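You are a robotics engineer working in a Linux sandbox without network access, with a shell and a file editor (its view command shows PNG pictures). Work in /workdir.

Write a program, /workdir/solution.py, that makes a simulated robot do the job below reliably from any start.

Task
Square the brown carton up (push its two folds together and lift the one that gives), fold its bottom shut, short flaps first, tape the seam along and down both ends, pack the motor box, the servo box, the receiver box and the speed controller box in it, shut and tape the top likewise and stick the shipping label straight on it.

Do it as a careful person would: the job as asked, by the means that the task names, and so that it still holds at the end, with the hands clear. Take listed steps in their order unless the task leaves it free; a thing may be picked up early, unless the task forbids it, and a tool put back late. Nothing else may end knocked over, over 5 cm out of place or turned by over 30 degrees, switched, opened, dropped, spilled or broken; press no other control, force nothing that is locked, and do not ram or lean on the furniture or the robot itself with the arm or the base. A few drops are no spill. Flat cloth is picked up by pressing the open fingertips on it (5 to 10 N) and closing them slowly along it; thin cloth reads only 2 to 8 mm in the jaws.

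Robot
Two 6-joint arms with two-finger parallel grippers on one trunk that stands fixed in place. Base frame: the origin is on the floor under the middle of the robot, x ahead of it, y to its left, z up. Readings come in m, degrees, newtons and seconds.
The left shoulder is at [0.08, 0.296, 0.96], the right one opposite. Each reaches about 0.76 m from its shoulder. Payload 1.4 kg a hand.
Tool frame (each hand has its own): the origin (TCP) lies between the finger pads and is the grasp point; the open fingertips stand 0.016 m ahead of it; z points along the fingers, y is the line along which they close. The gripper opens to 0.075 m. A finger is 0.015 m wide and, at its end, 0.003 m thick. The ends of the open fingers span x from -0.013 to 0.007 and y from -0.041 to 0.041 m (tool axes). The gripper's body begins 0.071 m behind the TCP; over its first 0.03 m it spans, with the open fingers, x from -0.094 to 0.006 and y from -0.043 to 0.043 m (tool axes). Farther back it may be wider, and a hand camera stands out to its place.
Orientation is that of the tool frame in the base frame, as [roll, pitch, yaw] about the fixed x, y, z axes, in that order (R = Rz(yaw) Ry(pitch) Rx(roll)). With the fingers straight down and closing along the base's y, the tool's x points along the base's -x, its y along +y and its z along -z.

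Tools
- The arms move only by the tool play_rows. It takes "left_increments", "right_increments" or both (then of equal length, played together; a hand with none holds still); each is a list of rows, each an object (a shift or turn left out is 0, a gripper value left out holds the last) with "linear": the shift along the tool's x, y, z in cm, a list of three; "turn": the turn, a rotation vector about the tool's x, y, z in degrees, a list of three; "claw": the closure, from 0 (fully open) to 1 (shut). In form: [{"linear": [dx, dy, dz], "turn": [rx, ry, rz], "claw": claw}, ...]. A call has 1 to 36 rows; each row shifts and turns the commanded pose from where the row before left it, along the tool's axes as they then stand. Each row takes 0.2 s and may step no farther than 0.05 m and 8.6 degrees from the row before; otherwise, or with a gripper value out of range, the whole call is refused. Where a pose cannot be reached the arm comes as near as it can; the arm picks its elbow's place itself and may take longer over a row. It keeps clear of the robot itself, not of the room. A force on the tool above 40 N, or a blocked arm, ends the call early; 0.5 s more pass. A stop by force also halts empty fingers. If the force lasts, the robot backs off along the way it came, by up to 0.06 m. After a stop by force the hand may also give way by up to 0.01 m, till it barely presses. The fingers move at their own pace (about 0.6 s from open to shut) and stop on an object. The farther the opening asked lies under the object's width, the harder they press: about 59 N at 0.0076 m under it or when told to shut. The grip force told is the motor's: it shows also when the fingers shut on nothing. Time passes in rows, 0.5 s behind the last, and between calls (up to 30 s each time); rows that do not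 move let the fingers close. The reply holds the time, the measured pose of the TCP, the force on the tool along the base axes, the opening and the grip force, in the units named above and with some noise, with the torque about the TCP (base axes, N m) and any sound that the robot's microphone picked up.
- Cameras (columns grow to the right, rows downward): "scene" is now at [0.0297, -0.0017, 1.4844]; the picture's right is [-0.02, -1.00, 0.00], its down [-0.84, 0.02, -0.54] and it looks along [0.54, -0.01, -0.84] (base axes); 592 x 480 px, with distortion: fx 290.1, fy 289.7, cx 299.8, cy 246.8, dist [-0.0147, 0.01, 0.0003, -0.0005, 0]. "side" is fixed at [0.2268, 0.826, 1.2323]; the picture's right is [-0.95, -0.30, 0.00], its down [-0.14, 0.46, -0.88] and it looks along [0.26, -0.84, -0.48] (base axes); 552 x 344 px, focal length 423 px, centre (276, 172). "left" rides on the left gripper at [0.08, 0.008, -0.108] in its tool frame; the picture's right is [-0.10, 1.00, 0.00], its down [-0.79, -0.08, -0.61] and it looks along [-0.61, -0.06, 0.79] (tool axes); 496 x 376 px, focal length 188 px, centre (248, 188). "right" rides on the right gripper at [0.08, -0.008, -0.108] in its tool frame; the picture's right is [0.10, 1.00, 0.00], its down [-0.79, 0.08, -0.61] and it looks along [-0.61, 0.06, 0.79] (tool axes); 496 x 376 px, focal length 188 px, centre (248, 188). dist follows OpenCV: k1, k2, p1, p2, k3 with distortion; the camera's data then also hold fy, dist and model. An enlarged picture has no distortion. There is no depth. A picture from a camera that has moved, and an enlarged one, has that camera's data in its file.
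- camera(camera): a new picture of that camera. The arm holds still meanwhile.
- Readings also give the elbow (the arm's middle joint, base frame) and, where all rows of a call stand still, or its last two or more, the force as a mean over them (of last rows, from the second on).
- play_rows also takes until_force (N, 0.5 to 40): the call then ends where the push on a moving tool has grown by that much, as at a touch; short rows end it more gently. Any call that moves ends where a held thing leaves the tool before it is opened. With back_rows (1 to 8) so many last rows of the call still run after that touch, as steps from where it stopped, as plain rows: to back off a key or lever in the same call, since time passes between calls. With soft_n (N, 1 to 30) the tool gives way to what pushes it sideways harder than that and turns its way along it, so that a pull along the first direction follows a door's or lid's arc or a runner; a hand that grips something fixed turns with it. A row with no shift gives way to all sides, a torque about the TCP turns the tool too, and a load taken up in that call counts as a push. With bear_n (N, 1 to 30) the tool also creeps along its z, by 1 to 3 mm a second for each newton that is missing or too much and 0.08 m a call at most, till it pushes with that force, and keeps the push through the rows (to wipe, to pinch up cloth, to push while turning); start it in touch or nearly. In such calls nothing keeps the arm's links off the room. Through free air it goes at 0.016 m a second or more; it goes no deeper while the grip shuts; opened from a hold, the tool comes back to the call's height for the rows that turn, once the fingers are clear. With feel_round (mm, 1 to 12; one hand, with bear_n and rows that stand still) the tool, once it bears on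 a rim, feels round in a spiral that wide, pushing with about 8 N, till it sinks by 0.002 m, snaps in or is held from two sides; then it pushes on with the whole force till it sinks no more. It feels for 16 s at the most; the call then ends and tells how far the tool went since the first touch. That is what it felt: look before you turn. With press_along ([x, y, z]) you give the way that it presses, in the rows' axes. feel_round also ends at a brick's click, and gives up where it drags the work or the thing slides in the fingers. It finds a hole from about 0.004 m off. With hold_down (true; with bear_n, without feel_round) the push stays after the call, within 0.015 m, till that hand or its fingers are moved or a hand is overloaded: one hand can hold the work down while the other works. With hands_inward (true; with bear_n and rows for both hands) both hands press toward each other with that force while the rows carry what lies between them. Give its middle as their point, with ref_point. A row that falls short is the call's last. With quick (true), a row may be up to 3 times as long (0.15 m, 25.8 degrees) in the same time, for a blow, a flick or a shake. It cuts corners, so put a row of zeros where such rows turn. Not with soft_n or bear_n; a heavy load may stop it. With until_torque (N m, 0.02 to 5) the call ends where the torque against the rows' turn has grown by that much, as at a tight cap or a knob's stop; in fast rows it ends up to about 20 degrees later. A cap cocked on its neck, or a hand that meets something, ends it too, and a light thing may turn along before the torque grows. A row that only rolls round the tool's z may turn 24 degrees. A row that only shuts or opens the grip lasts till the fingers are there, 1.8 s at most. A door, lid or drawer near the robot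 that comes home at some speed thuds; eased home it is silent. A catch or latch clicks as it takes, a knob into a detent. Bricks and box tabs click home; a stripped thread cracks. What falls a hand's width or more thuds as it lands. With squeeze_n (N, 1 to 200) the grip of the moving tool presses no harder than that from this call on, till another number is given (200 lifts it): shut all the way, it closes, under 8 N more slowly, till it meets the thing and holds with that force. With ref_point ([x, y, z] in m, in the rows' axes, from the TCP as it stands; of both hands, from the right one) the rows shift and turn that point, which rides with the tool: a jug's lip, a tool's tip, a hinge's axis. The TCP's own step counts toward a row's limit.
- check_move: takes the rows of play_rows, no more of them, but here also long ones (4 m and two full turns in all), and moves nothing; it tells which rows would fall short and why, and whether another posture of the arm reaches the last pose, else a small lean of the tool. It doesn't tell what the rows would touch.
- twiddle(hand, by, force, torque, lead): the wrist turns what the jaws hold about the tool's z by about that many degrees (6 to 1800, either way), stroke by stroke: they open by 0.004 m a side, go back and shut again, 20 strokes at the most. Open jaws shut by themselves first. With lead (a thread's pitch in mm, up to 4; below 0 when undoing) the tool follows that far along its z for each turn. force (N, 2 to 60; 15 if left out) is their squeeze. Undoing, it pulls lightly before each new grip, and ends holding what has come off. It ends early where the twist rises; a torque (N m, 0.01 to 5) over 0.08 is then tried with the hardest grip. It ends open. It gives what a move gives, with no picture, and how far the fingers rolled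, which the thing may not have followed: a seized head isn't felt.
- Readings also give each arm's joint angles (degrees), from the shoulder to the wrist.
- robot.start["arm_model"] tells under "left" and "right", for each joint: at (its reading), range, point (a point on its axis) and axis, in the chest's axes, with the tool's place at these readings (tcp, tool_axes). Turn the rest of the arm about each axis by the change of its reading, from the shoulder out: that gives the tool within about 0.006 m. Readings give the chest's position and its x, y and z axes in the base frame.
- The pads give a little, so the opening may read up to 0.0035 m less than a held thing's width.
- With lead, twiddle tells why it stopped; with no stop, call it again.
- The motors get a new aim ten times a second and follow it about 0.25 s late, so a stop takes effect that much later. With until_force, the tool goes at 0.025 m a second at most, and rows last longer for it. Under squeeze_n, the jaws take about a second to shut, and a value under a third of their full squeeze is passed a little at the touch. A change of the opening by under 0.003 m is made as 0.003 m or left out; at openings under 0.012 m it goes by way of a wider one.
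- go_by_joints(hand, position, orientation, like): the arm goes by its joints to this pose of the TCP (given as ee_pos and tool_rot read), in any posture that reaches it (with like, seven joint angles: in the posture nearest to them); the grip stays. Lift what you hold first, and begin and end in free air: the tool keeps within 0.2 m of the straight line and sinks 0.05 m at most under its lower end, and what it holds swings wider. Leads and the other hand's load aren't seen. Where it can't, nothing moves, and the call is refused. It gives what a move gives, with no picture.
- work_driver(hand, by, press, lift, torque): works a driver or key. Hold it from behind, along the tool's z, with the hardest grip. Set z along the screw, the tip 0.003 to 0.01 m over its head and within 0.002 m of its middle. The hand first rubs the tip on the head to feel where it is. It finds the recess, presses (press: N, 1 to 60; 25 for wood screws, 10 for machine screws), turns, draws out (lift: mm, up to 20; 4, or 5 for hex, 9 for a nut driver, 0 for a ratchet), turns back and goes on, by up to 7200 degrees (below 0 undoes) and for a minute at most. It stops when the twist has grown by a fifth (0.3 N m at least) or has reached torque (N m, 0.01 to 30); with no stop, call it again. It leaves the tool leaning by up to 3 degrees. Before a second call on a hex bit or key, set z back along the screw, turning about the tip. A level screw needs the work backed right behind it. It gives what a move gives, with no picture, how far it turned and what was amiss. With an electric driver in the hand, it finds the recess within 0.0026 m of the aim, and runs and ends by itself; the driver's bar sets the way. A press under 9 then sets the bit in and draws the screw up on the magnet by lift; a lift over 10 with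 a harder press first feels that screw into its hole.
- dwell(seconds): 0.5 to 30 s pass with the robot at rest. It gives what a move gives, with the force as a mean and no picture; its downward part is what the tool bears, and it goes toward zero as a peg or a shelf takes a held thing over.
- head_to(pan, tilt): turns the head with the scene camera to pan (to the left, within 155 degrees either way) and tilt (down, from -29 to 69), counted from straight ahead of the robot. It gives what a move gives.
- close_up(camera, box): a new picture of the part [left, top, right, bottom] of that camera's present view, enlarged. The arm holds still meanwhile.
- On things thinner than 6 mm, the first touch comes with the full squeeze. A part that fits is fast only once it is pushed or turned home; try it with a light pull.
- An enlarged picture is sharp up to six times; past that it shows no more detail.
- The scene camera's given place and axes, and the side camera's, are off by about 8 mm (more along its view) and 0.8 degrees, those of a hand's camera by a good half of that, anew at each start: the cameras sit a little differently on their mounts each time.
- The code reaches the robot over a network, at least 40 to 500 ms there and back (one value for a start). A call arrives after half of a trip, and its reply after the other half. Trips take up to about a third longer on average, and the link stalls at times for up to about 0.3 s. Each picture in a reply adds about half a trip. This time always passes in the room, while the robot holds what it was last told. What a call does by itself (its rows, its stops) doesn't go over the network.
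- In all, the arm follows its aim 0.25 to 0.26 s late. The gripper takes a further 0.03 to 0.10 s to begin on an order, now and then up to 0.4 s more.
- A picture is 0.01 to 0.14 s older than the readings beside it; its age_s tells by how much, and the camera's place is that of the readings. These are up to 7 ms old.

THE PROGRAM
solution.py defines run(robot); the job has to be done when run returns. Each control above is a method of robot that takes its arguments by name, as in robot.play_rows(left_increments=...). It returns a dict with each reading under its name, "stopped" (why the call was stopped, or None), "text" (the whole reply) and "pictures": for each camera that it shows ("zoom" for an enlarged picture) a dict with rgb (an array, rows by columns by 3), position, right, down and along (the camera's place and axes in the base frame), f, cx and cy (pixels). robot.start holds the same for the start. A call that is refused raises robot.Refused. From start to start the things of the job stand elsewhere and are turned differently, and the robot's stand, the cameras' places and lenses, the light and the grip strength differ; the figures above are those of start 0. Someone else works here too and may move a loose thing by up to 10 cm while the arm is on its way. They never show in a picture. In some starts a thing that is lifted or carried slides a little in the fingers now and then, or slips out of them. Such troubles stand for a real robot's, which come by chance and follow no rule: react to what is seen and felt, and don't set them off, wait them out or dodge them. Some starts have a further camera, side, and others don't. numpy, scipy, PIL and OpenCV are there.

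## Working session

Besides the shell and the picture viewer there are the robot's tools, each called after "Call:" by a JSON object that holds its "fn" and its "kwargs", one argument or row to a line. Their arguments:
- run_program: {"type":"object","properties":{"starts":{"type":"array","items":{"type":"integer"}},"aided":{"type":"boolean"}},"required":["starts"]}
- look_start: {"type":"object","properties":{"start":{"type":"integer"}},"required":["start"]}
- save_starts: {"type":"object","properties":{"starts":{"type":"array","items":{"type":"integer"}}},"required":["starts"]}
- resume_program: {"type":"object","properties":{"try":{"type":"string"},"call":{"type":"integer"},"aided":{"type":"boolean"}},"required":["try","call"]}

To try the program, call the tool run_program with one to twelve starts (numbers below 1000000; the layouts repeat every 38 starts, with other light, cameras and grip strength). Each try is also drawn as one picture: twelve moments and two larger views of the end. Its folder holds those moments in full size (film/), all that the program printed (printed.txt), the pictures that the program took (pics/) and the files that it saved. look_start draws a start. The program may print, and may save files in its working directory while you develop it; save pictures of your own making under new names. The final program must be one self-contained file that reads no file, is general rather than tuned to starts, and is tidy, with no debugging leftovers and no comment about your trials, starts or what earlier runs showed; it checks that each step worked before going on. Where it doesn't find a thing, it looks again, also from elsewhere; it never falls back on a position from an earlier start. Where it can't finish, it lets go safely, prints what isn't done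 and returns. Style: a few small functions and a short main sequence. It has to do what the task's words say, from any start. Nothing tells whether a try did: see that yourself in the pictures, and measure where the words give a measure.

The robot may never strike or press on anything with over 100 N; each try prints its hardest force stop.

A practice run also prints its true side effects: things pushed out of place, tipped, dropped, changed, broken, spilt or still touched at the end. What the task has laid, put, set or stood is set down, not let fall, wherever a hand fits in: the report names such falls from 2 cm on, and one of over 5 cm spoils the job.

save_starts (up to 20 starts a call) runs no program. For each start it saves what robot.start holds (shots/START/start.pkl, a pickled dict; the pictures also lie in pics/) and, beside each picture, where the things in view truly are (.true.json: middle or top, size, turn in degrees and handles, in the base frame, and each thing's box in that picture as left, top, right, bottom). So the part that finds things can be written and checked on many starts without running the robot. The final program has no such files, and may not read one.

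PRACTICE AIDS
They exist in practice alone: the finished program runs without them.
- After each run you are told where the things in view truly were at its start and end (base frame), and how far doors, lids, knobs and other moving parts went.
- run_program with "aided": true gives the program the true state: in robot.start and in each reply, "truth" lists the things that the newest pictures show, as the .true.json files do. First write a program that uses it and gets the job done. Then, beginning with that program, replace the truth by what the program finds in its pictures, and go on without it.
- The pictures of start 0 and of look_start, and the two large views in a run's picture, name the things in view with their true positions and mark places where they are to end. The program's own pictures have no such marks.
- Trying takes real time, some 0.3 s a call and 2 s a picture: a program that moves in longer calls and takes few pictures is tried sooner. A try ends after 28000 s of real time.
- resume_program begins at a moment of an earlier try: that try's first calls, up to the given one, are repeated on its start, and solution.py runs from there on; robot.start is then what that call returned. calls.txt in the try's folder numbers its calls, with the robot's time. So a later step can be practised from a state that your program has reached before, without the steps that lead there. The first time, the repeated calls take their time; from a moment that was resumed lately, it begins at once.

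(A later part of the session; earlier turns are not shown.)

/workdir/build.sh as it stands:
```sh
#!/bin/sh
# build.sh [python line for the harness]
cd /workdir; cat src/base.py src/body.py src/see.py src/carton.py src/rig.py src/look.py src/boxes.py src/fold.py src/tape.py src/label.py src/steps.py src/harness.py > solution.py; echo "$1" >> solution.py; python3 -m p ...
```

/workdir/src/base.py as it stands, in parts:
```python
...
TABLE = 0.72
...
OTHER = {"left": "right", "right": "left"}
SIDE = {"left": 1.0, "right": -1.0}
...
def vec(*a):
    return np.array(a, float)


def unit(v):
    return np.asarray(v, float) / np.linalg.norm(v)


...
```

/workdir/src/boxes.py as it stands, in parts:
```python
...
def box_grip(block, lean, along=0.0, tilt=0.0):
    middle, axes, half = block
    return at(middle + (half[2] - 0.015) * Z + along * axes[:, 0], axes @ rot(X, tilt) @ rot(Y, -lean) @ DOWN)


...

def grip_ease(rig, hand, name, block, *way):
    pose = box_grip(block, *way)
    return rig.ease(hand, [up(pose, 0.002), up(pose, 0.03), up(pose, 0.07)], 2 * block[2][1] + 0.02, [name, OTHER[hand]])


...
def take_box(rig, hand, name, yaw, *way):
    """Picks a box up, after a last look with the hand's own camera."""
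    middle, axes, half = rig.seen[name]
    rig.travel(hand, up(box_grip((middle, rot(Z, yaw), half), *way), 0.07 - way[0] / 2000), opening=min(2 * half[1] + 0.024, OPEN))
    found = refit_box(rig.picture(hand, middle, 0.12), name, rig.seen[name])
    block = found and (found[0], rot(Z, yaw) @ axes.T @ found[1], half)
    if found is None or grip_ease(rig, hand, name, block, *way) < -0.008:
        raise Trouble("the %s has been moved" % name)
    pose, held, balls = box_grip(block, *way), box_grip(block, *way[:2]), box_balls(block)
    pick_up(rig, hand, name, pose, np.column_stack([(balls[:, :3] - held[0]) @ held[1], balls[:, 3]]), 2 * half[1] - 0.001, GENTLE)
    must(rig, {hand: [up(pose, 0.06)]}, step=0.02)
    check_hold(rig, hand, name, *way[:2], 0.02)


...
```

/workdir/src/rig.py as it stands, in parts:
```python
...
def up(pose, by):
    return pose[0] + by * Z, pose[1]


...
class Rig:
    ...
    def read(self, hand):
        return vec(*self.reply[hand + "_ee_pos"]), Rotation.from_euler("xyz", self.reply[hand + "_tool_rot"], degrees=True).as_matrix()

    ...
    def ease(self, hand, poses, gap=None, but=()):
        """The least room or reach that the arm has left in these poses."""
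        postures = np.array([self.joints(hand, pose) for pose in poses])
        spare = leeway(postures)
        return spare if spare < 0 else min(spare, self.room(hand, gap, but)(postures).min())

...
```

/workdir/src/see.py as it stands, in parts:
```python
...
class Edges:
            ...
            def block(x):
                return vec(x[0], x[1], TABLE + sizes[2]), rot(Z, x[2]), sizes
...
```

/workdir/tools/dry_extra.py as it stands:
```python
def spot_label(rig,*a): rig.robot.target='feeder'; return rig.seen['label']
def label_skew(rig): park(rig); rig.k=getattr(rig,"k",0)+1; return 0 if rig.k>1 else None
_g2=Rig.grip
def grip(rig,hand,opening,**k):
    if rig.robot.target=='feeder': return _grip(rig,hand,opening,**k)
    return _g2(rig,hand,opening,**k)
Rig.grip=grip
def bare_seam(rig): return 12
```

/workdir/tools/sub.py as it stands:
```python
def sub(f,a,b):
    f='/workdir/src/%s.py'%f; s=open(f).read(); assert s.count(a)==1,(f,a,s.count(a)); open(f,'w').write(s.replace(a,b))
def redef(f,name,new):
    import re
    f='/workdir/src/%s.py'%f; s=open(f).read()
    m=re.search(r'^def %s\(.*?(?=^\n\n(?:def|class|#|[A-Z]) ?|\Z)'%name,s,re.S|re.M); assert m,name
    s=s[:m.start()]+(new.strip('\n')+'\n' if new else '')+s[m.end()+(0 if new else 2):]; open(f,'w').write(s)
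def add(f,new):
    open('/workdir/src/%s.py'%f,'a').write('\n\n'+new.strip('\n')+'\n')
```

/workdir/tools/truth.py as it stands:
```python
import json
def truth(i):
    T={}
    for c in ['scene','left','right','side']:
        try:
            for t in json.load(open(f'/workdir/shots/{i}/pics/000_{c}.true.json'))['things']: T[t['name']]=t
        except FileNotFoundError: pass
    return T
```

```bash
cd /workdir; python3 - <<'E'
exec(open('/workdir/tools/sub.py').read())
redef('boxes','grip_ease','''
def grip_ease(rig, hand, name, block, *way, spare=0.006):
    """The room and the reach that a hand has at a box, even if this lies a little farther off."""
    pose = box_grip(block, *way)
    over = pose[0] + 0.07 * Z + spare * unit(pose[0] - vec(0.06, 0.3 * SIDE[hand], TABLE)), pose[1]
    return rig.ease(hand, [up(pose, 0.002), up(pose, 0.03), over], 2 * block[2][1] + 0.02, [name, OTHER[hand]])
''')
sub('boxes','grip_ease(rig, hand, name, block, *way) < -0.008','grip_ease(rig, hand, name, block, *way, spare=0) < -0.008')
E
./build.sh "ROLLS=1"; head -30 tools/dry.py; (timeout 1500 python3 tools/dry.py > /tmp/dry.out 2>&1 &) ; sleep 1
```

```text
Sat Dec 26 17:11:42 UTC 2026
import sys,time,traceback,glob,pickle,os
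sys.path.insert(0,'/workdir/tools')
from truth import truth
exec(''.join(open('/workdir/src/%s.py'%n).read() for n in 'base body see carton rig look boxes fold tape label steps'.split() if os.path.exists('/workdir/src/%s.py'%n)).replace('> 0.203','> 0'))
np.set_printoptions(precision=3,suppress=True,linewidth=200,legacy='1.25')
class Fake:
    Refused=RuntimeError
    def __init__(s):
        s.P={h:pose_at(h,AWAY) for h in HANDS}; s.g={h:OPEN for h in HANDS}; s.width=0; s.calls=0; s.worst={}; s.start=s.reply()
    def reply(s):
        r=dict(stopped=None,text='heard: rip',clock=0)
        for h in HANDS: r.update({h+'_ee_pos':s.P[h][0],h+'_tool_rot':Rotation.from_matrix(s.P[h][1]).as_euler('xyz',degrees=True),h+'_contact_force':[0,0,0],h+'_finger_gap':s.g[h]})
        return r
    def dwell(s,**k): return s.reply()
    def low(s,key,v):
        if v<s.worst.get(key,(9,))[0]: s.worst[key]=(v,[f.name for f in traceback.extract_stack() if f.filename=='<string>' and f.name not in ('<lambda>','must','move','persist','act','<module>')][-2:])
    def play_rows(s,left_increments=None,right_increments=None,**k):
        s.calls+=1; rig=s.rig; Q={}; n=len(left_increments or right_increments)
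        for h,rows in (('left',left_increments),('right',right_increments)):
            Q[h]=[]
            for r in rows or [None]*n:
                if r:
                    p,R=s.P[h]; s.P[h]=p+R@vec(*r['linear'])/100,R@Rotation.from_rotvec(r['turn'],degrees=True).as_matrix()
                    if 'claw' in r: s.g[h]=max(OPEN*(1-r['claw']),s.width if h==s.hand else 0) if s.width else OPEN*(1-r['claw'])
                Q[h].append(joints_for(h,*s.P[h]))
        s.width=0; B={h:arm_balls(h,np.array(Q[h]),s.g[h],rig.load[h]) for h in HANDS}
        for h,rows in (('left',left_increments),('right',right_increments)):
            if rows:
                s.low('joint'+h[0],margin(np.array(Q[h]))/1000)
                s.low('fixed',clearance(B[h],FIXED).min())
```

Call:
{"fn": "run_program", "kwargs": {
  "starts": [23,24,25,26,27,28,29,30,31,33,34,35],
  "aided": true
}}

```text
start 23: the program ran to its end; ended at 1707 s after 705 calls; force stops 0; side effects: none; picture: runs/129_start23/film.png
truly, at the start (base frame, m): brown carton middle [0.438, 0.256, 0.722], turned -95.0 degrees; motor box middle [0.305, -0.146, 0.739], turned -174.0 degrees; brown carton inside top [0.393, 0.26, 0.798], turned -95.0 degrees; servo box middle [0.39, -0.107, 0.735], turned 114.0 degrees; receiver box middle [0.547, -0.119, 0.732], turned 129.0 degrees; speed controller box middle [0.344, -0.25, 0.734], turned -7.0 degrees; shipping label middle [0.581, 0.42, 0.795], turned -99.0 degrees; brown carton left bottom flap middle [0.356, 0.293, 0.728], turned to 0.0 degrees (shut 90.0, open 0.0); brown carton front bottom flap middle [0.349, 0.264, 0.722], turned to 0.0 degrees (shut 90.0, open 0.0); hexacopter third motor middle [0.462, -0.669, 1.048],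 turned to -0.0 degrees (shut 0.0, open 360.0); brown carton left wall middle [0.44, 0.286, 0.728], turned to 2.0 degrees (shut 90.0, open 0.0); brown carton back bottom flap middle [0.337, 0.114, 0.731], turned to 0.0 degrees (shut 90.0, open 0.0); brown carton back wall middle [0.425, 0.107, 0.731], turned to 178.0 degrees (shut 90.0, open 0.0); brown carton right wall middle [0.423, 0.077, 0.724], turned to 2.0 degrees (shut 90.0, open 0.0); brown carton left top flap middle [0.525, 0.279, 0.728], turned to 0.0 degrees (shut 90.0, open 0.0); brown carton front top flap middle [0.526, 0.249, 0.722], turned to 0.0 degrees (shut 90.0, open 0.0)
truly, at the end (base frame, m): brown carton middle [0.494, 0.019, 0.772], turned -141.0 degrees; motor box middle [0.447, 0.042, 0.745], turned -140.0 degrees; brown carton inside top [0.445, 0.078, 0.728], turned -141.0 degrees; servo box middle [0.508, 0.087, 0.742], turned -139.0 degrees; receiver box middle [0.384, 0.07, 0.739], turned 40.0 degrees; speed controller box middle [0.466, 0.136, 0.741], turned 43.0 degrees; shipping label middle [0.427, 0.089, 0.825], turned -50.0 degrees; hexacopter third motor middle [0.462, -0.669, 1.048], turned to -0.0 degrees (shut 0.0, open 360.0)
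truly, parts that move: brown carton left bottom flap turns from 90 (shut) to 0 (open) degrees: 0 at the start, 0 to 145.7 on the way, 89.7 at the end; brown carton front bottom flap turns from 90 (shut) to 0 (open) degrees: 0 at the start, -1.4 to 90.3 on the way, 90 at the end; hexacopter third motor turns from 0 (shut) to 360 (open) degrees: -0 at the start, -0 to -0 on the way, -0 at the end; brown carton left wall turns from 90 (shut) to 0 (open) degrees: 2 at the start, 2 to 135 on the way, 89.9 at the end; brown carton back bottom flap turns from 90 (shut) to 0 (open) degrees: 0 at the start, -1.5 to 90.3 on the way, 90 at the end; brown carton back wall turns from 90 (shut) to 0 (open) degrees: 178 at the start, 45 to 178 on the way, 90.1 at the end; brown carton right wall turns from 90 (shut) to 0 (open) degrees: 2 at the start, 2 to 135 on the way, 89.9 at the end; brown carton left top flap turns from 90 (shut) to 0 (open) degrees: 0 at the start, -106.4 to 138.2 on the way, 90 at the end
Once more, since the speed controller box has been moved.

start 24: the program ran to its end; ended at 1947 s after 762 calls; force stops 0; side effects: none; picture: runs/129_start24/film.png
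truly, at the start (base frame, m): motor box middle [0.606, -0.063, 0.739], turned 174.0 degrees; brown carton inside top [0.453, 0.236, 0.798], turned -90.0 degrees; servo box middle [0.377, -0.086, 0.735], turned 115.0 degrees; receiver box middle [0.411, -0.266, 0.732], turned -114.0 degrees; speed controller box middle [0.489, -0.096, 0.734], turned 121.0 degrees; shipping label middle [0.554, 0.423, 0.795], turned -92.0 degrees; brown carton left bottom flap middle [0.413, 0.266, 0.728], turned to 0.0 degrees (shut 90.0, open 0.0); brown carton front bottom flap middle [0.409, 0.236, 0.722], turned to 0.0 degrees (shut 90.0, open 0.0); brown carton left wall middle [0.498, 0.266, 0.728], turned to 2.0 degrees (shut 90.0, open 0.0); label feeder middle [0.58, 0.422, 0.757], turned -92.0 degrees; brown carton back bottom flap middle [0.409, 0.086, 0.731], turned to 0.0 degrees (shut 90.0, open 0.0); brown carton left top flap middle [0.583, 0.267, 0.728], turned to 0.0 degrees (shut 90.0, open 0.0); brown carton front top flap middle [0.587, 0.236, 0.722], turned to 0.0 degrees (shut 90.0, open 0.0); brown carton right bottom flap middle [0.413, 0.056, 0.724], turned to -0.0 degrees (shut 90.0, open 0.0); brown carton back wall middle [0.498, 0.086, 0.731], turned to 178.0 degrees (shut 90.0, open 0.0); brown carton right wall middle [0.498, 0.056, 0.724], turned to 2.0 degrees (shut 90.0, open 0.0)
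truly, at the end (base frame, m): brown carton middle [0.483, 0.012, 0.772], turned -143.0 degrees; motor box middle [0.443, 0.038, 0.745], turned -141.0 degrees; brown carton inside top [0.437, 0.074, 0.728], turned -143.0 degrees; servo box middle [0.501, 0.081, 0.742], turned -142.0 degrees; receiver box middle [0.376, 0.066, 0.739], turned -142.0 degrees; speed controller box middle [0.458, 0.128, 0.741], turned -142.0 degrees; shipping label middle [0.413, 0.088, 0.826], turned -52.0 degrees
truly, parts that move: brown carton left bottom flap turns from 90 (shut) to 0 (open) degrees: 0 at the start, -0.4 to 146.1 on the way, 89.7 at the end; brown carton front bottom flap turns from 90 (shut) to 0 (open) degrees: 0 at the start, 0 to 90.3 on the way, 90 at the end; brown carton left wall turns from 90 (shut) to 0 (open) degrees: 2 at the start, 2 to 135 on the way, 91 at the end; brown carton back bottom flap turns from 90 (shut) to 0 (open) degrees: 0 at the start, -1.7 to 90.3 on the way, 90 at the end; brown carton left top flap turns from 90 (shut) to 0 (open) degrees: 0 at the start, -110.4 to 143.5 on the way, 90 at the end; brown carton front top flap turns from 90 (shut) to 0 (open) degrees: 0 at the start, -21.4 to 90.3 on the way, 90.2 at the end; brown carton right bottom flap turns from 90 (shut) to 0 (open) degrees: -0 at the start, -0.6 to 144.3 on the way, 89.7 at the end; brown carton back wall turns from 90 (shut) to 0 (open) degrees: 178 at the start, 45 to 178 on the way, 89 at the end

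start 25: the program ran to its end; ended at 1743 s after 692 calls; force stops 0; side effects: none; picture: runs/129_start25/film.png
truly, at the start (base frame, m): brown carton middle [0.408, 0.253, 0.722], turned -91.0 degrees; motor box middle [0.313, -0.2, 0.739], turned -13.0 degrees; brown carton inside top [0.364, 0.254, 0.798], turned -91.0 degrees; servo box middle [0.392, -0.1, 0.735], turned 4.0 degrees; receiver box middle [0.471, -0.192, 0.732], turned -53.0 degrees; speed controller box middle [0.618, 0.024, 0.734], turned 23.0 degrees; shipping label middle [0.526, 0.415, 0.795], turned -88.0 degrees; brown carton left bottom flap middle [0.324, 0.285, 0.728], turned to 0.0 degrees (shut 90.0, open 0.0); brown carton front bottom flap middle [0.32, 0.255, 0.722], turned to 0.0 degrees (shut 90.0, open 0.0); brown carton left wall middle [0.409, 0.283, 0.728], turned to 2.0 degrees (shut 90.0, open 0.0); brown carton back bottom flap middle [0.316, 0.105, 0.731], turned to 0.0 degrees (shut 90.0, open 0.0); brown carton back wall middle [0.405, 0.103, 0.731], turned to 178.0 degrees (shut 90.0, open 0.0); brown carton right bottom flap middle [0.319, 0.075, 0.724], turned to -0.0 degrees (shut 90.0, open 0.0); brown carton right wall middle [0.404, 0.073, 0.724], turned to 2.0 degrees (shut 90.0, open 0.0); brown carton left top flap middle [0.494, 0.281, 0.728], turned to 0.0 degrees (shut 90.0, open 0.0); brown carton front top flap middle [0.497, 0.251, 0.722], turned to 0.0 degrees (shut 90.0, open 0.0)
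truly, at the end (base frame, m): brown carton middle [0.483, 0.022, 0.772], turned -143.0 degrees; motor box middle [0.444, 0.046, 0.745], turned 37.0 degrees; brown carton inside top [0.436, 0.083, 0.728], turned -143.0 degrees; servo box middle [0.506, 0.089, 0.742], turned 35.0 degrees; receiver box middle [0.381, 0.077, 0.739], turned 37.0 degrees; speed controller box middle [0.461, 0.137, 0.741], turned 38.0 degrees; shipping label middle [0.427, 0.098, 0.825], turned -53.0 degrees; hexacopter third motor middle [0.462, -0.669, 1.048], turned to -0.0 degrees (shut 0.0, open 360.0)
truly, parts that move: brown carton left bottom flap turns from 90 (shut) to 0 (open) degrees: 0 at the start, 0 to 147.3 on the way, 89.7 at the end; brown carton front bottom flap turns from 90 (shut) to 0 (open) degrees: 0 at the start, 0 to 90.3 on the way, 90 at the end; brown carton left wall turns from 90 (shut) to 0 (open) degrees: 2 at the start, 2 to 135 on the way, 90.7 at the end; brown carton back bottom flap turns from 90 (shut) to 0 (open) degrees: 0 at the start, -1.1 to 90.3 on the way, 90 at the end; brown carton back wall turns from 90 (shut) to 0 (open) degrees: 178 at the start, 45 to 178 on the way, 89.3 at the end; brown carton right bottom flap turns from 90 (shut) to 0 (open) degrees: -0 at the start, -0 to 146.4 on the way, 89.7 at the end; brown carton right wall turns from 90 (shut) to 0 (open) degrees: 2 at the start, 2 to 92.5 on the way, 90.7 at the end; brown carton left top flap turns from 90 (shut) to 0 (open) degrees: 0 at the start, -109.4 to 139.5 on the way, 90 at the end

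start 26: the program ran to its end; ended at 1580 s after 651 calls; force stops 0; side effects: none; picture: runs/129_start26/film.png
truly, at the start (base frame, m): motor box middle [0.353, -0.333, 0.739], turned -39.0 degrees; brown carton inside top [0.43, 0.135, 0.798], turned -90.0 degrees; servo box middle [0.39, -0.21, 0.735], turned -2.0 degrees; receiver box middle [0.561, -0.325, 0.732], turned 55.0 degrees; speed controller box middle [0.566, -0.197, 0.734], turned -109.0 degrees; shipping label middle [0.61, 0.33, 0.795], turned -90.0 degrees; red tape gun middle [0.509, 0.484, 0.749], turned 10.0 degrees; hexacopter third motor middle [0.512, -0.769, 1.048], turned to -0.0 degrees (shut 0.0, open 360.0); brown carton left bottom flap middle [0.39, 0.165, 0.728], turned to 0.0 degrees (shut 90.0, open 0.0); brown carton front bottom flap middle [0.386, 0.135, 0.722], turned to 0.0 degrees (shut 90.0, open 0.0); brown carton left wall middle [0.475, 0.165, 0.728], turned to 2.0 degrees (shut 90.0, open 0.0)
truly, at the end (base frame, m): brown carton middle [0.473, 0.018, 0.772], turned -146.0 degrees; motor box middle [0.433, 0.049, 0.745], turned 33.0 degrees; brown carton inside top [0.43, 0.082, 0.728], turned -146.0 degrees; servo box middle [0.497, 0.092, 0.742], turned -146.0 degrees; receiver box middle [0.373, 0.081, 0.739], turned -145.0 degrees; speed controller box middle [0.456, 0.136, 0.741], turned 34.0 degrees; shipping label middle [0.418, 0.097, 0.826], turned -54.0 degrees
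truly, parts that move: hexacopter third motor turns from 0 (shut) to 360 (open) degrees: -0 at the start, -0 to -0 on the way, -0 at the end; brown carton left bottom flap turns from 90 (shut) to 0 (open) degrees: 0 at the start, -1 to 147 on the way, 89.7 at the end; brown carton front bottom flap turns from 90 (shut) to 0 (open) degrees: 0 at the start, 0 to 90.3 on the way, 90 at the end; brown carton left wall turns from 90 (shut) to 0 (open) degrees: 2 at the start, 2 to 135 on the way, 90.7 at the end; brown carton left top flap turns from 90 (shut) to 0 (open) degrees: 0 at the start, -108.5 to 139.9 on the way, 90 at the end; brown carton back wall turns from 90 (shut) to 0 (open) degrees: 178 at the start, 45 to 178 on the way, 89.3 at the end; brown carton back bottom flap turns from 90 (shut) to 0 (open) degrees: 0 at the start, -0.5 to 90.3 on the way, 90 at the end; brown carton back top flap turns from 90 (shut) to 0 (open) degrees: 0 at the start, -31.4 to 90.3 on the way, 90.3 at the end

start 27: the program ran to its end; ended at 2005 s after 775 calls; force stops 0; side effects: none; picture: runs/129_start27/film.png
truly, at the start (base frame, m): brown carton middle [0.509, 0.205, 0.722], turned -105.0 degrees; motor box middle [0.42, -0.202, 0.739], turned -159.0 degrees; brown carton inside top [0.466, 0.217, 0.798], turned -105.0 degrees; servo box middle [0.564, -0.308, 0.735], turned 39.0 degrees; receiver box middle [0.441, -0.101, 0.732], turned -82.0 degrees; speed controller box middle [0.612, -0.115, 0.734], turned -89.0 degrees; shipping label middle [0.569, 0.401, 0.795], turned -91.0 degrees; brown carton left bottom flap middle [0.435, 0.256, 0.728], turned to 0.0 degrees (shut 90.0, open 0.0); brown carton front bottom flap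 middle [0.423, 0.228, 0.722], turned to 0.0 degrees (shut 90.0, open 0.0); brown carton back bottom flap middle [0.383, 0.084, 0.731], turned to 0.0 degrees (shut 90.0, open 0.0); brown carton left wall middle [0.517, 0.234, 0.728], turned to 2.0 degrees (shut 90.0, open 0.0); brown carton right bottom flap middle [0.379, 0.054, 0.724], turned to -0.0 degrees (shut 90.0, open 0.0); brown carton back wall middle [0.469, 0.06, 0.731], turned to 178.0 degrees (shut 90.0, open 0.0); brown carton right wall middle [0.461, 0.031, 0.724], turned to 2.0 degrees (shut 90.0, open 0.0); brown carton left top flap middle [0.599, 0.211, 0.728], turned to 0.0 degrees (shut 90.0, open 0.0); brown carton front top flap middle [0.594, 0.181, 0.722], turned to 0.0 degrees (shut 90.0, open 0.0)
truly, at the end (base frame, m): brown carton middle [0.47, 0.006, 0.772], turned -147.0 degrees; motor box middle [0.432, 0.036, 0.745], turned -147.0 degrees; brown carton inside top [0.428, 0.07, 0.728], turned -147.0 degrees; servo box middle [0.496, 0.075, 0.742], turned 34.0 degrees; receiver box middle [0.367, 0.069, 0.739], turned 35.0 degrees; speed controller box middle [0.456, 0.123, 0.741], turned -144.0 degrees; shipping label middle [0.569, 0.401, 0.795], turned -91.0 degrees; red tape gun middle [0.375, 0.463, 0.749], turned 89.0 degrees
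truly, parts that move: brown carton left bottom flap turns from 90 (shut) to 0 (open) degrees: 0 at the start, -0.8 to 141.5 on the way, 89.7 at the end; brown carton front bottom flap turns from 90 (shut) to 0 (open) degrees: 0 at the start, 0 to 90.3 on the way, 90 at the end; brown carton back bottom flap turns from 90 (shut) to 0 (open) degrees: 0 at the start, -1 to 90.3 on the way, 90 at the end; brown carton left wall turns from 90 (shut) to 0 (open) degrees: 2 at the start, 2 to 135 on the way, 89.2 at the end; brown carton right bottom flap turns from 90 (shut) to 0 (open) degrees: -0 at the start, -0.4 to 143.7 on the way, 89.7 at the end; brown carton back wall turns from 90 (shut) to 0 (open) degrees: 178 at the start, 45 to 178 on the way, 90.8 at the end; brown carton right wall turns from 90 (shut) to 0 (open) degrees: 2 at the start, 2 to 92.4 on the way, 89.2 at the end; brown carton left top flap turns from 90 (shut) to 0 (open) degrees: 0 at the start, -103.7 to 135.4 on the way, 89.7 at the end
Once more, since the speed controller box is not in the fingers.
FAILED in tape_seam call 775 File "solution.py", line 2094, in run | File "solution.py", line 1818, in tape_seam | File "solution.py", line 995, in persist | raise Trouble(what) | <run_path>.Trouble: the tape does not hold

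start 28: the program ran to its end; ended at 1716 s after 659 calls; force stops 1, the hardest at 40 N; side effects: none; picture: runs/129_start28/film.png
truly, at the start (base frame, m): motor box middle [0.341, -0.356, 0.739], turned 95.0 degrees; brown carton inside top [0.445, 0.166, 0.798], turned -126.0 degrees; servo box middle [0.345, -0.267, 0.735], turned -131.0 degrees; receiver box middle [0.602, -0.096, 0.732], turned -131.0 degrees; speed controller box middle [0.311, -0.125, 0.734], turned 24.0 degrees; shipping label middle [0.56, 0.33, 0.795], turned -90.0 degrees; brown carton left bottom flap middle [0.43, 0.214, 0.728], turned to 0.0 degrees (shut 90.0, open 0.0); brown carton front bottom flap middle [0.409, 0.192, 0.722], turned to 0.0 degrees (shut 90.0, open 0.0); brown carton right wall middle [0.376, -0.006, 0.724], turned to 2.0 degrees (shut 90.0, open 0.0); brown carton right top flap middle [0.444, -0.056, 0.724], turned to -0.0 degrees (shut 90.0, open 0.0); brown carton back wall middle [0.393, 0.019, 0.731], turned to 178.0 degrees (shut 90.0, open 0.0); brown carton left wall middle [0.499, 0.165, 0.728], turned to 2.0 degrees (shut 90.0, open 0.0); brown carton back bottom flap middle [0.321, 0.071, 0.731], turned to 0.0 degrees (shut 90.0, open 0.0); brown carton right bottom flap middle [0.307, 0.044, 0.724], turned to -0.0 degrees (shut 90.0, open 0.0); brown carton back top flap middle [0.465, -0.033, 0.731], turned to 0.0 degrees (shut 90.0, open 0.0); label feeder middle [0.586, 0.33, 0.757], turned -90.0 degrees
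truly, at the end (base frame, m): brown carton middle [0.486, 0.024, 0.772], turned -141.0 degrees; motor box middle [0.444, 0.048, 0.745], turned -140.0 degrees; brown carton inside top [0.438, 0.083, 0.728], turned -141.0 degrees; servo box middle [0.503, 0.094, 0.742], turned -139.0 degrees; receiver box middle [0.374, 0.075, 0.739], turned -139.0 degrees; speed controller box middle [0.458, 0.136, 0.741], turned 41.0 degrees; shipping label middle [0.405, 0.093, 0.825], turned -50.0 degrees; hexacopter third motor middle [0.462, -0.769, 1.048], turned to -0.0 degrees (shut 0.0, open 360.0)
truly, parts that move: brown carton left bottom flap turns from 90 (shut) to 0 (open) degrees: 0 at the start, 0 to 146.4 on the way, 89.7 at the end; brown carton front bottom flap turns from 90 (shut) to 0 (open) degrees: 0 at the start, -1.5 to 90.3 on the way, 90 at the end; brown carton right wall turns from 90 (shut) to 0 (open) degrees: 2 at the start, 2 to 135.1 on the way, 89.2 at the end; brown carton right top flap turns from 90 (shut) to 0 (open) degrees: -0 at the start, -108.7 to 141.7 on the way, 90 at the end; brown carton back wall turns from 90 (shut) to 0 (open) degrees: 178 at the start, 45 to 178 on the way, 90.8 at the end; brown carton left wall turns from 90 (shut) to 0 (open) degrees: 2 at the start, 2 to 135.1 on the way, 89.2 at the end; brown carton back bottom flap turns from 90 (shut) to 0 (open) degrees: 0 at the start, -1.5 to 90.3 on the way, 90 at the end; brown carton right bottom flap turns from 90 (shut) to 0 (open) degrees: -0 at the start, -0 to 145.3 on the way, 89.7 at the end
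Once more, since a hand was stopped.

start 29: the program ran to its end; ended at 1719 s after 710 calls; force stops 0; side effects: none; picture: runs/129_start29/film.png
truly, at the start (base frame, m): brown carton middle [0.475, 0.235, 0.722], turned -90.0 degrees; motor box middle [0.482, -0.206, 0.739], turned -13.0 degrees; brown carton inside top [0.43, 0.235, 0.798], turned -90.0 degrees; servo box middle [0.423, -0.097, 0.735], turned -47.0 degrees; receiver box middle [0.584, -0.14, 0.732], turned -150.0 degrees; speed controller box middle [0.658, 0.162, 0.734], turned -105.0 degrees; shipping label middle [0.61, 0.43, 0.795], turned -90.0 degrees; brown carton left bottom flap middle [0.39, 0.265, 0.728], turned to 0.0 degrees (shut 90.0, open 0.0); brown carton front bottom flap middle [0.386, 0.235, 0.722], turned to 0.0 degrees (shut 90.0, open 0.0); brown carton left wall middle [0.475, 0.265, 0.728], turned to 2.0 degrees (shut 90.0, open 0.0); brown carton back bottom flap middle [0.386, 0.085, 0.731], turned to 0.0 degrees (shut 90.0, open 0.0); brown carton right bottom flap middle [0.39, 0.055, 0.724], turned to -0.0 degrees (shut 90.0, open 0.0); brown carton left top flap middle [0.56, 0.265, 0.728], turned to 0.0 degrees (shut 90.0, open 0.0); brown carton back wall middle [0.475, 0.085, 0.731], turned to 178.0 degrees (shut 90.0, open 0.0); brown carton front top flap middle [0.564, 0.235, 0.722], turned to 0.0 degrees (shut 90.0, open 0.0); brown carton right wall middle [0.475, 0.055, 0.724], turned to 2.0 degrees (shut 90.0, open 0.0)
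truly, at the end (base frame, m): brown carton middle [0.483, 0.016, 0.772], turned -144.0 degrees; motor box middle [0.44, 0.042, 0.745], turned 36.0 degrees; brown carton inside top [0.437, 0.078, 0.728], turned -144.0 degrees; servo box middle [0.505, 0.087, 0.742], turned 35.0 degrees; speed controller box middle [0.459, 0.13, 0.741], turned -143.0 degrees; shipping label middle [0.408, 0.09, 0.825], turned -53.0 degrees; hexacopter third motor middle [0.512, -0.669, 1.048], turned to -0.0 degrees (shut 0.0, open 360.0)
truly, parts that move: brown carton left bottom flap turns from 90 (shut) to 0 (open) degrees: 0 at the start, 0 to 143.2 on the way, 89.7 at the end; brown carton front bottom flap turns from 90 (shut) to 0 (open) degrees: 0 at the start, 0 to 90.3 on the way, 90 at the end; brown carton left wall turns from 90 (shut) to 0 (open) degrees: 2 at the start, 2 to 135 on the way, 90.1 at the end; brown carton back bottom flap turns from 90 (shut) to 0 (open) degrees: 0 at the start, -0.9 to 90.3 on the way, 90 at the end; brown carton right bottom flap turns from 90 (shut) to 0 (open) degrees: -0 at the start, -0 to 147 on the way, 89.7 at the end; brown carton left top flap turns from 90 (shut) to 0 (open) degrees: 0 at the start, -105.7 to 137 on the way, 90 at the end; brown carton back wall turns from 90 (shut) to 0 (open) degrees: 178 at the start, 45 to 178 on the way, 89.9 at the end; brown carton front top flap turns from 90 (shut) to 0 (open) degrees: 0 at the start, -21.9 to 90.3 on the way, 90.2 at the end

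start 30: the program ran to its end; ended at 1907 s after 719 calls; force stops 0; side effects: none; picture: runs/129_start30/film.png
truly, at the start (base frame, m): brown carton middle [0.498, 0.152, 0.722], turned -107.0 degrees; motor box middle [0.531, -0.249, 0.739], turned -13.0 degrees; brown carton inside top [0.456, 0.165, 0.798], turned -107.0 degrees; servo box middle [0.391, -0.252, 0.735], turned -148.0 degrees; receiver box middle [0.54, -0.375, 0.732], turned 127.0 degrees; speed controller box middle [0.491, -0.159, 0.734], turned -15.0 degrees; shipping label middle [0.605, 0.372, 0.795], turned -102.0 degrees; brown carton left bottom flap middle [0.426, 0.206, 0.728], turned to 0.0 degrees (shut 90.0, open 0.0); brown carton front bottom flap middle [0.413, 0.178, 0.722], turned to 0.0 degrees (shut 90.0, open 0.0); brown carton back bottom flap middle [0.369, 0.035, 0.731], turned to 0.0 degrees (shut 90.0, open 0.0); brown carton left wall middle [0.507, 0.181, 0.728], turned to 2.0 degrees (shut 90.0, open 0.0); brown carton right bottom flap middle [0.363, 0.005, 0.724], turned to -0.0 degrees (shut 90.0, open 0.0); brown carton back wall middle [0.453, 0.009, 0.731], turned to 178.0 degrees (shut 90.0, open 0.0); brown carton right wall middle [0.444, -0.02, 0.724], turned to 2.0 degrees (shut 90.0, open 0.0); brown carton left top flap middle [0.588, 0.155, 0.728], turned to 0.0 degrees (shut 90.0, open 0.0); brown carton front top flap middle [0.583, 0.125, 0.722], turned to 0.0 degrees (shut 90.0, open 0.0)
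truly, at the end (base frame, m): brown carton middle [0.473, 0.025, 0.772], turned -143.0 degrees; motor box middle [0.434, 0.052, 0.745], turned 38.0 degrees; brown carton inside top [0.427, 0.086, 0.728], turned -143.0 degrees; servo box middle [0.494, 0.096, 0.742], turned -142.0 degrees; receiver box middle [0.37, 0.083, 0.739], turned -142.0 degrees; speed controller box middle [0.449, 0.142, 0.741], turned 38.0 degrees; shipping label middle [0.413, 0.102, 0.825], turned -53.0 degrees
truly, parts that move: brown carton left bottom flap turns from 90 (shut) to 0 (open) degrees: 0 at the start, 0 to 145 on the way, 89.7 at the end; brown carton front bottom flap turns from 90 (shut) to 0 (open) degrees: 0 at the start, -1.3 to 90.3 on the way, 90 at the end; brown carton back bottom flap turns from 90 (shut) to 0 (open) degrees: 0 at the start, -1.5 to 90.3 on the way, 90 at the end; brown carton left wall turns from 90 (shut) to 0 (open) degrees: 2 at the start, 2 to 135 on the way, 91.2 at the end; brown carton right bottom flap turns from 90 (shut) to 0 (open) degrees: -0 at the start, -0 to 145.1 on the way, 89.7 at the end; brown carton back wall turns from 90 (shut) to 0 (open) degrees: 178 at the start, 45 to 178 on the way, 88.8 at the end; brown carton right wall turns from 90 (shut) to 0 (open) degrees: 2 at the start, 2 to 135 on the way, 91.2 at the end; brown carton left top flap turns from 90 (shut) to 0 (open) degrees: 0 at the start, -108.8 to 141.8 on the way, 90 at the end

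start 31: the program ran to its end; ended at 1776 s after 733 calls; force stops 0; side effects: none; picture: runs/129_start31/film.png
truly, at the start (base frame, m): brown carton middle [0.537, 0.28, 0.722], turned -72.0 degrees; motor box middle [0.629, 0.001, 0.739], turned -37.0 degrees; brown carton inside top [0.495, 0.266, 0.798], turned -72.0 degrees; servo box middle [0.46, -0.043, 0.735], turned -88.0 degrees; receiver box middle [0.577, -0.343, 0.732], turned 99.0 degrees; speed controller box middle [0.527, -0.149, 0.734], turned 148.0 degrees; shipping label middle [0.683, 0.368, 0.795], turned -84.0 degrees; brown carton left bottom flap middle [0.447, 0.282, 0.728], turned to 0.0 degrees (shut 90.0, open 0.0); brown carton front bottom flap middle [0.453, 0.253, 0.722], turned to 0.0 degrees (shut 90.0, open 0.0); hexacopter third motor middle [0.562, -0.719, 1.048], turned to -0.0 degrees (shut 0.0, open 360.0); brown carton back bottom flap middle [0.499, 0.11, 0.731], turned to 0.0 degrees (shut 90.0, open 0.0); brown carton left wall middle [0.528, 0.308, 0.728], turned to 2.0 degrees (shut 90.0, open 0.0); brown carton right bottom flap middle [0.511, 0.082, 0.724], turned to -0.0 degrees (shut 90.0, open 0.0); brown carton back wall middle [0.583, 0.137, 0.731], turned to 178.0 degrees (shut 90.0, open 0.0); brown carton left top flap middle [0.609, 0.334, 0.728], turned to 0.0 degrees (shut 90.0, open 0.0); brown carton front top flap middle [0.622, 0.307, 0.722], turned to 0.0 degrees (shut 90.0, open 0.0)
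truly, at the end (base frame, m): brown carton middle [0.514, -0.101, 0.772], turned -157.0 degrees; motor box middle [0.478, -0.064, 0.745], turned 24.0 degrees; brown carton inside top [0.483, -0.03, 0.728], turned -157.0 degrees; servo box middle [0.549, -0.034, 0.742], turned -155.0 degrees; receiver box middle [0.424, -0.02, 0.739], turned 25.0 degrees; speed controller box middle [0.517, 0.018, 0.741], turned -155.0 degrees; shipping label middle [0.683, 0.368, 0.795], turned -84.0 degrees
truly, parts that move: brown carton left bottom flap turns from 90 (shut) to 0 (open) degrees: 0 at the start, 0 to 143.8 on the way, 89.7 at the end; brown carton front bottom flap turns from 90 (shut) to 0 (open) degrees: 0 at the start, -1.5 to 90.4 on the way, 90 at the end; hexacopter third motor turns from 0 (shut) to 360 (open) degrees: -0 at the start, -0 to -0 on the way, -0 at the end; brown carton back bottom flap turns from 90 (shut) to 0 (open) degrees: 0 at the start, -3.5 to 90.3 on the way, 90 at the end; brown carton left wall turns from 90 (shut) to 0 (open) degrees: 2 at the start, 2 to 135 on the way, 90 at the end; brown carton right bottom flap turns from 90 (shut) to 0 (open) degrees: -0 at the start, -0.1 to 144.8 on the way, 89.7 at the end; brown carton back wall turns from 90 (shut) to 0 (open) degrees: 178 at the start, 45 to 178 on the way, 90 at the end; brown carton left top flap turns from 90 (shut) to 0 (open) degrees: 0 at the start, -104.2 to 137.1 on the way, 87.1 at the end
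Once more, since the servo box is not in the fingers.
Once more, since the left arm was stopped on its way.
Once more, since the left hand cannot reach [0.61 0.04 0.83].
Once more, since the left hand cannot reach [0.61 0.04 0.83].
Once more, since the left hand cannot reach [0.61 0.04 0.83].
Once more, since the carton does not come to its place.
Once more, since the left hand cannot reach [0.61 0.04 0.83].
Once more, since the left hand cannot reach [0.61 0.04 0.83].
Once more, since the left hand cannot reach [0.61 0.04 0.83].
Once more, since the left hand cannot reach [0.61 0.04 0.83].
Once more, since the carton does not come to its place.
FAILED in tape_seam call 733 File "solution.py", line 2094, in run | File "solution.py", line 1818, in tape_seam | File "solution.py", line 995, in persist | raise Trouble(what) | <run_path>.Trouble: the tape does not hold

start 33: the program ran to its end; ended at 245 s after 127 calls; force stops 0; side effects: none; picture: runs/129_start33/film.png
truly, at the start (base frame, m): brown carton middle [0.525, 0.235, 0.722], turned -90.0 degrees; motor box middle [0.389, -0.21, 0.739], turned -178.0 degrees; brown carton inside top [0.48, 0.235, 0.798], turned -90.0 degrees; servo box middle [0.558, -0.118, 0.735], turned -70.0 degrees; receiver box middle [0.409, -0.285, 0.732], turned 15.0 degrees; speed controller box middle [0.642, -0.234, 0.734], turned -103.0 degrees; shipping label middle [0.66, 0.43, 0.795], turned -90.0 degrees; brown carton left bottom flap middle [0.44, 0.265, 0.728], turned to 0.0 degrees (shut 90.0, open 0.0); brown carton front bottom flap middle [0.436, 0.235, 0.722], turned to 0.0 degrees (shut 90.0, open 0.0); brown carton back bottom flap middle [0.436, 0.085, 0.731], turned to 0.0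 degrees (shut 90.0, open 0.0); brown carton left wall middle [0.525, 0.265, 0.728], turned to 2.0 degrees (shut 90.0, open 0.0); brown carton right bottom flap middle [0.44, 0.055, 0.724], turned to -0.0 degrees (shut 90.0, open 0.0); hexacopter third motor middle [0.562, -0.669, 1.048], turned to -0.0 degrees (shut 0.0, open 360.0); brown carton back wall middle [0.525, 0.085, 0.731], turned to 178.0 degrees (shut 90.0, open 0.0); brown carton right wall middle [0.525, 0.055, 0.724], turned to 2.0 degrees (shut 90.0, open 0.0); brown carton left top flap middle [0.61, 0.265, 0.728], turned to 0.0 degrees (shut 90.0, open 0.0)
truly, at the end (base frame, m): brown carton middle [0.525, 0.235, 0.722], turned -90.0 degrees; motor box middle [0.389, -0.21, 0.739], turned -178.0 degrees; brown carton inside top [0.48, 0.235, 0.798], turned -90.0 degrees; servo box middle [0.558, -0.118, 0.735], turned -70.0 degrees; receiver box middle [0.409, -0.285, 0.732], turned 15.0 degrees; speed controller box middle [0.642, -0.234, 0.734], turned -103.0 degrees; shipping label middle [0.66, 0.43, 0.795], turned -90.0 degrees
truly, parts that move: brown carton left bottom flap turns from 90 (shut) to 0 (open) degrees: 0 at the start, 0 to 0 on the way, 0 at the end; brown carton front bottom flap turns from 90 (shut) to 0 (open) degrees: 0 at the start, 0 to 0 on the way, 0 at the end; brown carton back bottom flap turns from 90 (shut) to 0 (open) degrees: 0 at the start, 0 to 0 on the way, 0 at the end; brown carton left wall turns from 90 (shut) to 0 (open) degrees: 2 at the start, 2 to 2 on the way, 2 at the end; brown carton right bottom flap turns from 90 (shut) to 0 (open) degrees: -0 at the start, -0 to -0 on the way, -0 at the end; hexacopter third motor turns from 0 (shut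) to 360 (open) degrees: -0 at the start, -0 to -0 on the way, -0 at the end; brown carton back wall turns from 90 (shut) to 0 (open) degrees: 178 at the start, 178 to 178 on the way, 178 at the end; brown carton right wall turns from 90 (shut) to 0 (open) degrees: 2 at the start, 2 to 2 on the way, 2 at the end
Once more, since the table and its instruction card are not to be seen.
Once more, since the table and its instruction card are not to be seen.
FAILED in get_ready call 127 File "solution.py", line 2094, in run | File "solution.py", line 1979, in get_ready | File "solution.py", line 995, in persist | raise Trouble(what) | <run_path>.Trouble: the things on the table are not to be found

start 34: the program ran to its end; ended at 1766 s after 739 calls; force stops 0; side effects: none; picture: runs/129_start34/film.png
truly, at the start (base frame, m): brown carton middle [0.362, 0.258, 0.722], turned -71.0 degrees; motor box middle [0.449, -0.288, 0.739], turned 127.0 degrees; brown carton inside top [0.32, 0.244, 0.798], turned -71.0 degrees; servo box middle [0.33, -0.092, 0.735], turned -74.0 degrees; receiver box middle [0.427, -0.077, 0.732], turned 102.0 degrees; speed controller box middle [0.567, -0.067, 0.734], turned 109.0 degrees; shipping label middle [0.52, 0.426, 0.795], turned -91.0 degrees; brown carton left wall middle [0.353, 0.286, 0.728], turned to 2.0 degrees (shut 90.0, open 0.0); brown carton left bottom flap middle [0.272, 0.259, 0.728], turned to 0.0 degrees (shut 90.0, open 0.0); brown carton front bottom flap middle [0.278, 0.23, 0.722], turned to 0.0 degrees (shut 90.0, open 0.0); brown carton left top flap middle [0.433, 0.313, 0.728], turned to 0.0 degrees (shut 90.0, open 0.0); brown carton front top flap middle [0.446, 0.286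, 0.722], turned to 0.0 degrees (shut 90.0, open 0.0); brown carton back wall middle [0.41, 0.116, 0.731], turned to 178.0 degrees (shut 90.0, open 0.0); hexacopter third motor middle [0.462, -0.669, 1.048], turned to -0.0 degrees (shut 0.0, open 360.0); brown carton back bottom flap middle [0.326, 0.087, 0.731], turned to 0.0 degrees (shut 90.0, open 0.0); brown carton back top flap middle [0.494, 0.144, 0.731], turned to 0.0 degrees (shut 90.0, open 0.0)
truly, at the end (base frame, m): brown carton middle [0.486, 0.017, 0.772], turned -143.0 degrees; motor box middle [0.441, 0.044, 0.745], turned -142.0 degrees; brown carton inside top [0.44, 0.078, 0.728], turned -143.0 degrees; servo box middle [0.507, 0.093, 0.742], turned 38.0 degrees; receiver box middle [0.38, 0.074, 0.739], turned 39.0 degrees; speed controller box middle [0.462, 0.133, 0.741], turned -141.0 degrees; shipping label middle [0.418, 0.094, 0.825], turned -51.0 degrees; hexacopter third motor middle [0.462, -0.669, 1.048], turned to -0.0 degrees (shut 0.0, open 360.0)
truly, parts that move: brown carton left wall turns from 90 (shut) to 0 (open) degrees: 2 at the start, 2 to 135 on the way, 90.4 at the end; brown carton left bottom flap turns from 90 (shut) to 0 (open) degrees: 0 at the start, -0.2 to 145.3 on the way, 89.7 at the end; brown carton front bottom flap turns from 90 (shut) to 0 (open) degrees: 0 at the start, 0 to 90.3 on the way, 90 at the end; brown carton left top flap turns from 90 (shut) to 0 (open) degrees: 0 at the start, -106.9 to 139.4 on the way, 90 at the end; brown carton front top flap turns from 90 (shut) to 0 (open) degrees: 0 at the start, -20.8 to 90.3 on the way, 90.1 at the end; brown carton back wall turns from 90 (shut) to 0 (open) degrees: 178 at the start, 45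 to 178 on the way, 89.6 at the end; hexacopter third motor turns from 0 (shut) to 360 (open) degrees: -0 at the start, -0 to -0 on the way, -0 at the end; brown carton back bottom flap turns from 90 (shut) to 0 (open) degrees: 0 at the start, -2 to 90.3 on the way, 90 at the end
Once more, since the speed controller box is not in the fingers.

start 35: the program ran to its end; ended at 1703 s after 673 calls; force stops 0; side effects: none; picture: runs/129_start35/film.png
truly, at the start (base frame, m): brown carton middle [0.475, 0.235, 0.722], turned -90.0 degrees; motor box middle [0.338, -0.217, 0.739], turned 102.0 degrees; brown carton inside top [0.43, 0.235, 0.798], turned -90.0 degrees; servo box middle [0.642, -0.065, 0.735], turned 142.0 degrees; receiver box middle [0.544, -0.205, 0.732], turned -90.0 degrees; speed controller box middle [0.515, -0.11, 0.734], turned 2.0 degrees; shipping label middle [0.61, 0.43, 0.795], turned -90.0 degrees; hexacopter third motor middle [0.512, -0.669, 1.048], turned to -0.0 degrees (shut 0.0, open 360.0); brown carton left bottom flap middle [0.39, 0.265, 0.728], turned to 0.0 degrees (shut 90.0, open 0.0); brown carton front bottom flap middle [0.386, 0.235, 0.722], turned to 0.0 degrees (shut 90.0, open 0.0); brown carton left wall middle [0.475, 0.265, 0.728], turned to 2.0 degrees (shut 90.0, open 0.0); brown carton back bottom flap middle [0.386, 0.085, 0.731], turned to 0.0 degrees (shut 90.0, open 0.0); brown carton right bottom flap middle [0.39, 0.055, 0.724], turned to -0.0 degrees (shut 90.0, open 0.0); brown carton back wall middle [0.475, 0.085, 0.731], turned to 178.0 degrees (shut 90.0, open 0.0); brown carton left top flap middle [0.56, 0.265, 0.728], turned to 0.0 degrees (shut 90.0, open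 0.0); brown carton right wall middle [0.475, 0.055, 0.724], turned to 2.0 degrees (shut 90.0, open 0.0)
truly, at the end (base frame, m): brown carton middle [0.49, 0.012, 0.772], turned -144.0 degrees; motor box middle [0.453, 0.042, 0.745], turned 35.0 degrees; brown carton inside top [0.445, 0.074, 0.728], turned -144.0 degrees; servo box middle [0.516, 0.087, 0.742], turned -145.0 degrees; receiver box middle [0.391, 0.072, 0.739], turned 38.0 degrees; speed controller box middle [0.471, 0.13, 0.741], turned 38.0 degrees; shipping label middle [0.425, 0.085, 0.825], turned -54.0 degrees
truly, parts that move: hexacopter third motor turns from 0 (shut) to 360 (open) degrees: -0 at the start, -0 to -0 on the way, -0 at the end; brown carton left bottom flap turns from 90 (shut) to 0 (open) degrees: 0 at the start, 0 to 141.6 on the way, 89.7 at the end; brown carton front bottom flap turns from 90 (shut) to 0 (open) degrees: 0 at the start, 0 to 90.3 on the way, 90 at the end; brown carton left wall turns from 90 (shut) to 0 (open) degrees: 2 at the start, 2 to 135 on the way, 90.2 at the end; brown carton back bottom flap turns from 90 (shut) to 0 (open) degrees: 0 at the start, -1.2 to 90.3 on the way, 90 at the end; brown carton right bottom flap turns from 90 (shut) to 0 (open) degrees: -0 at the start, -0 to 141.9 on the way, 89.7 at the end; brown carton back wall turns from 90 (shut) to 0 (open) degrees: 178 at the start, 45 to 178 on the way, 89.8 at the end; brown carton left top flap turns from 90 (shut) to 0 (open) degrees: 0 at the start, -106.2 to 139.3 on the way, 90 at the end
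Once more, since the right arm was stopped on its way.
```

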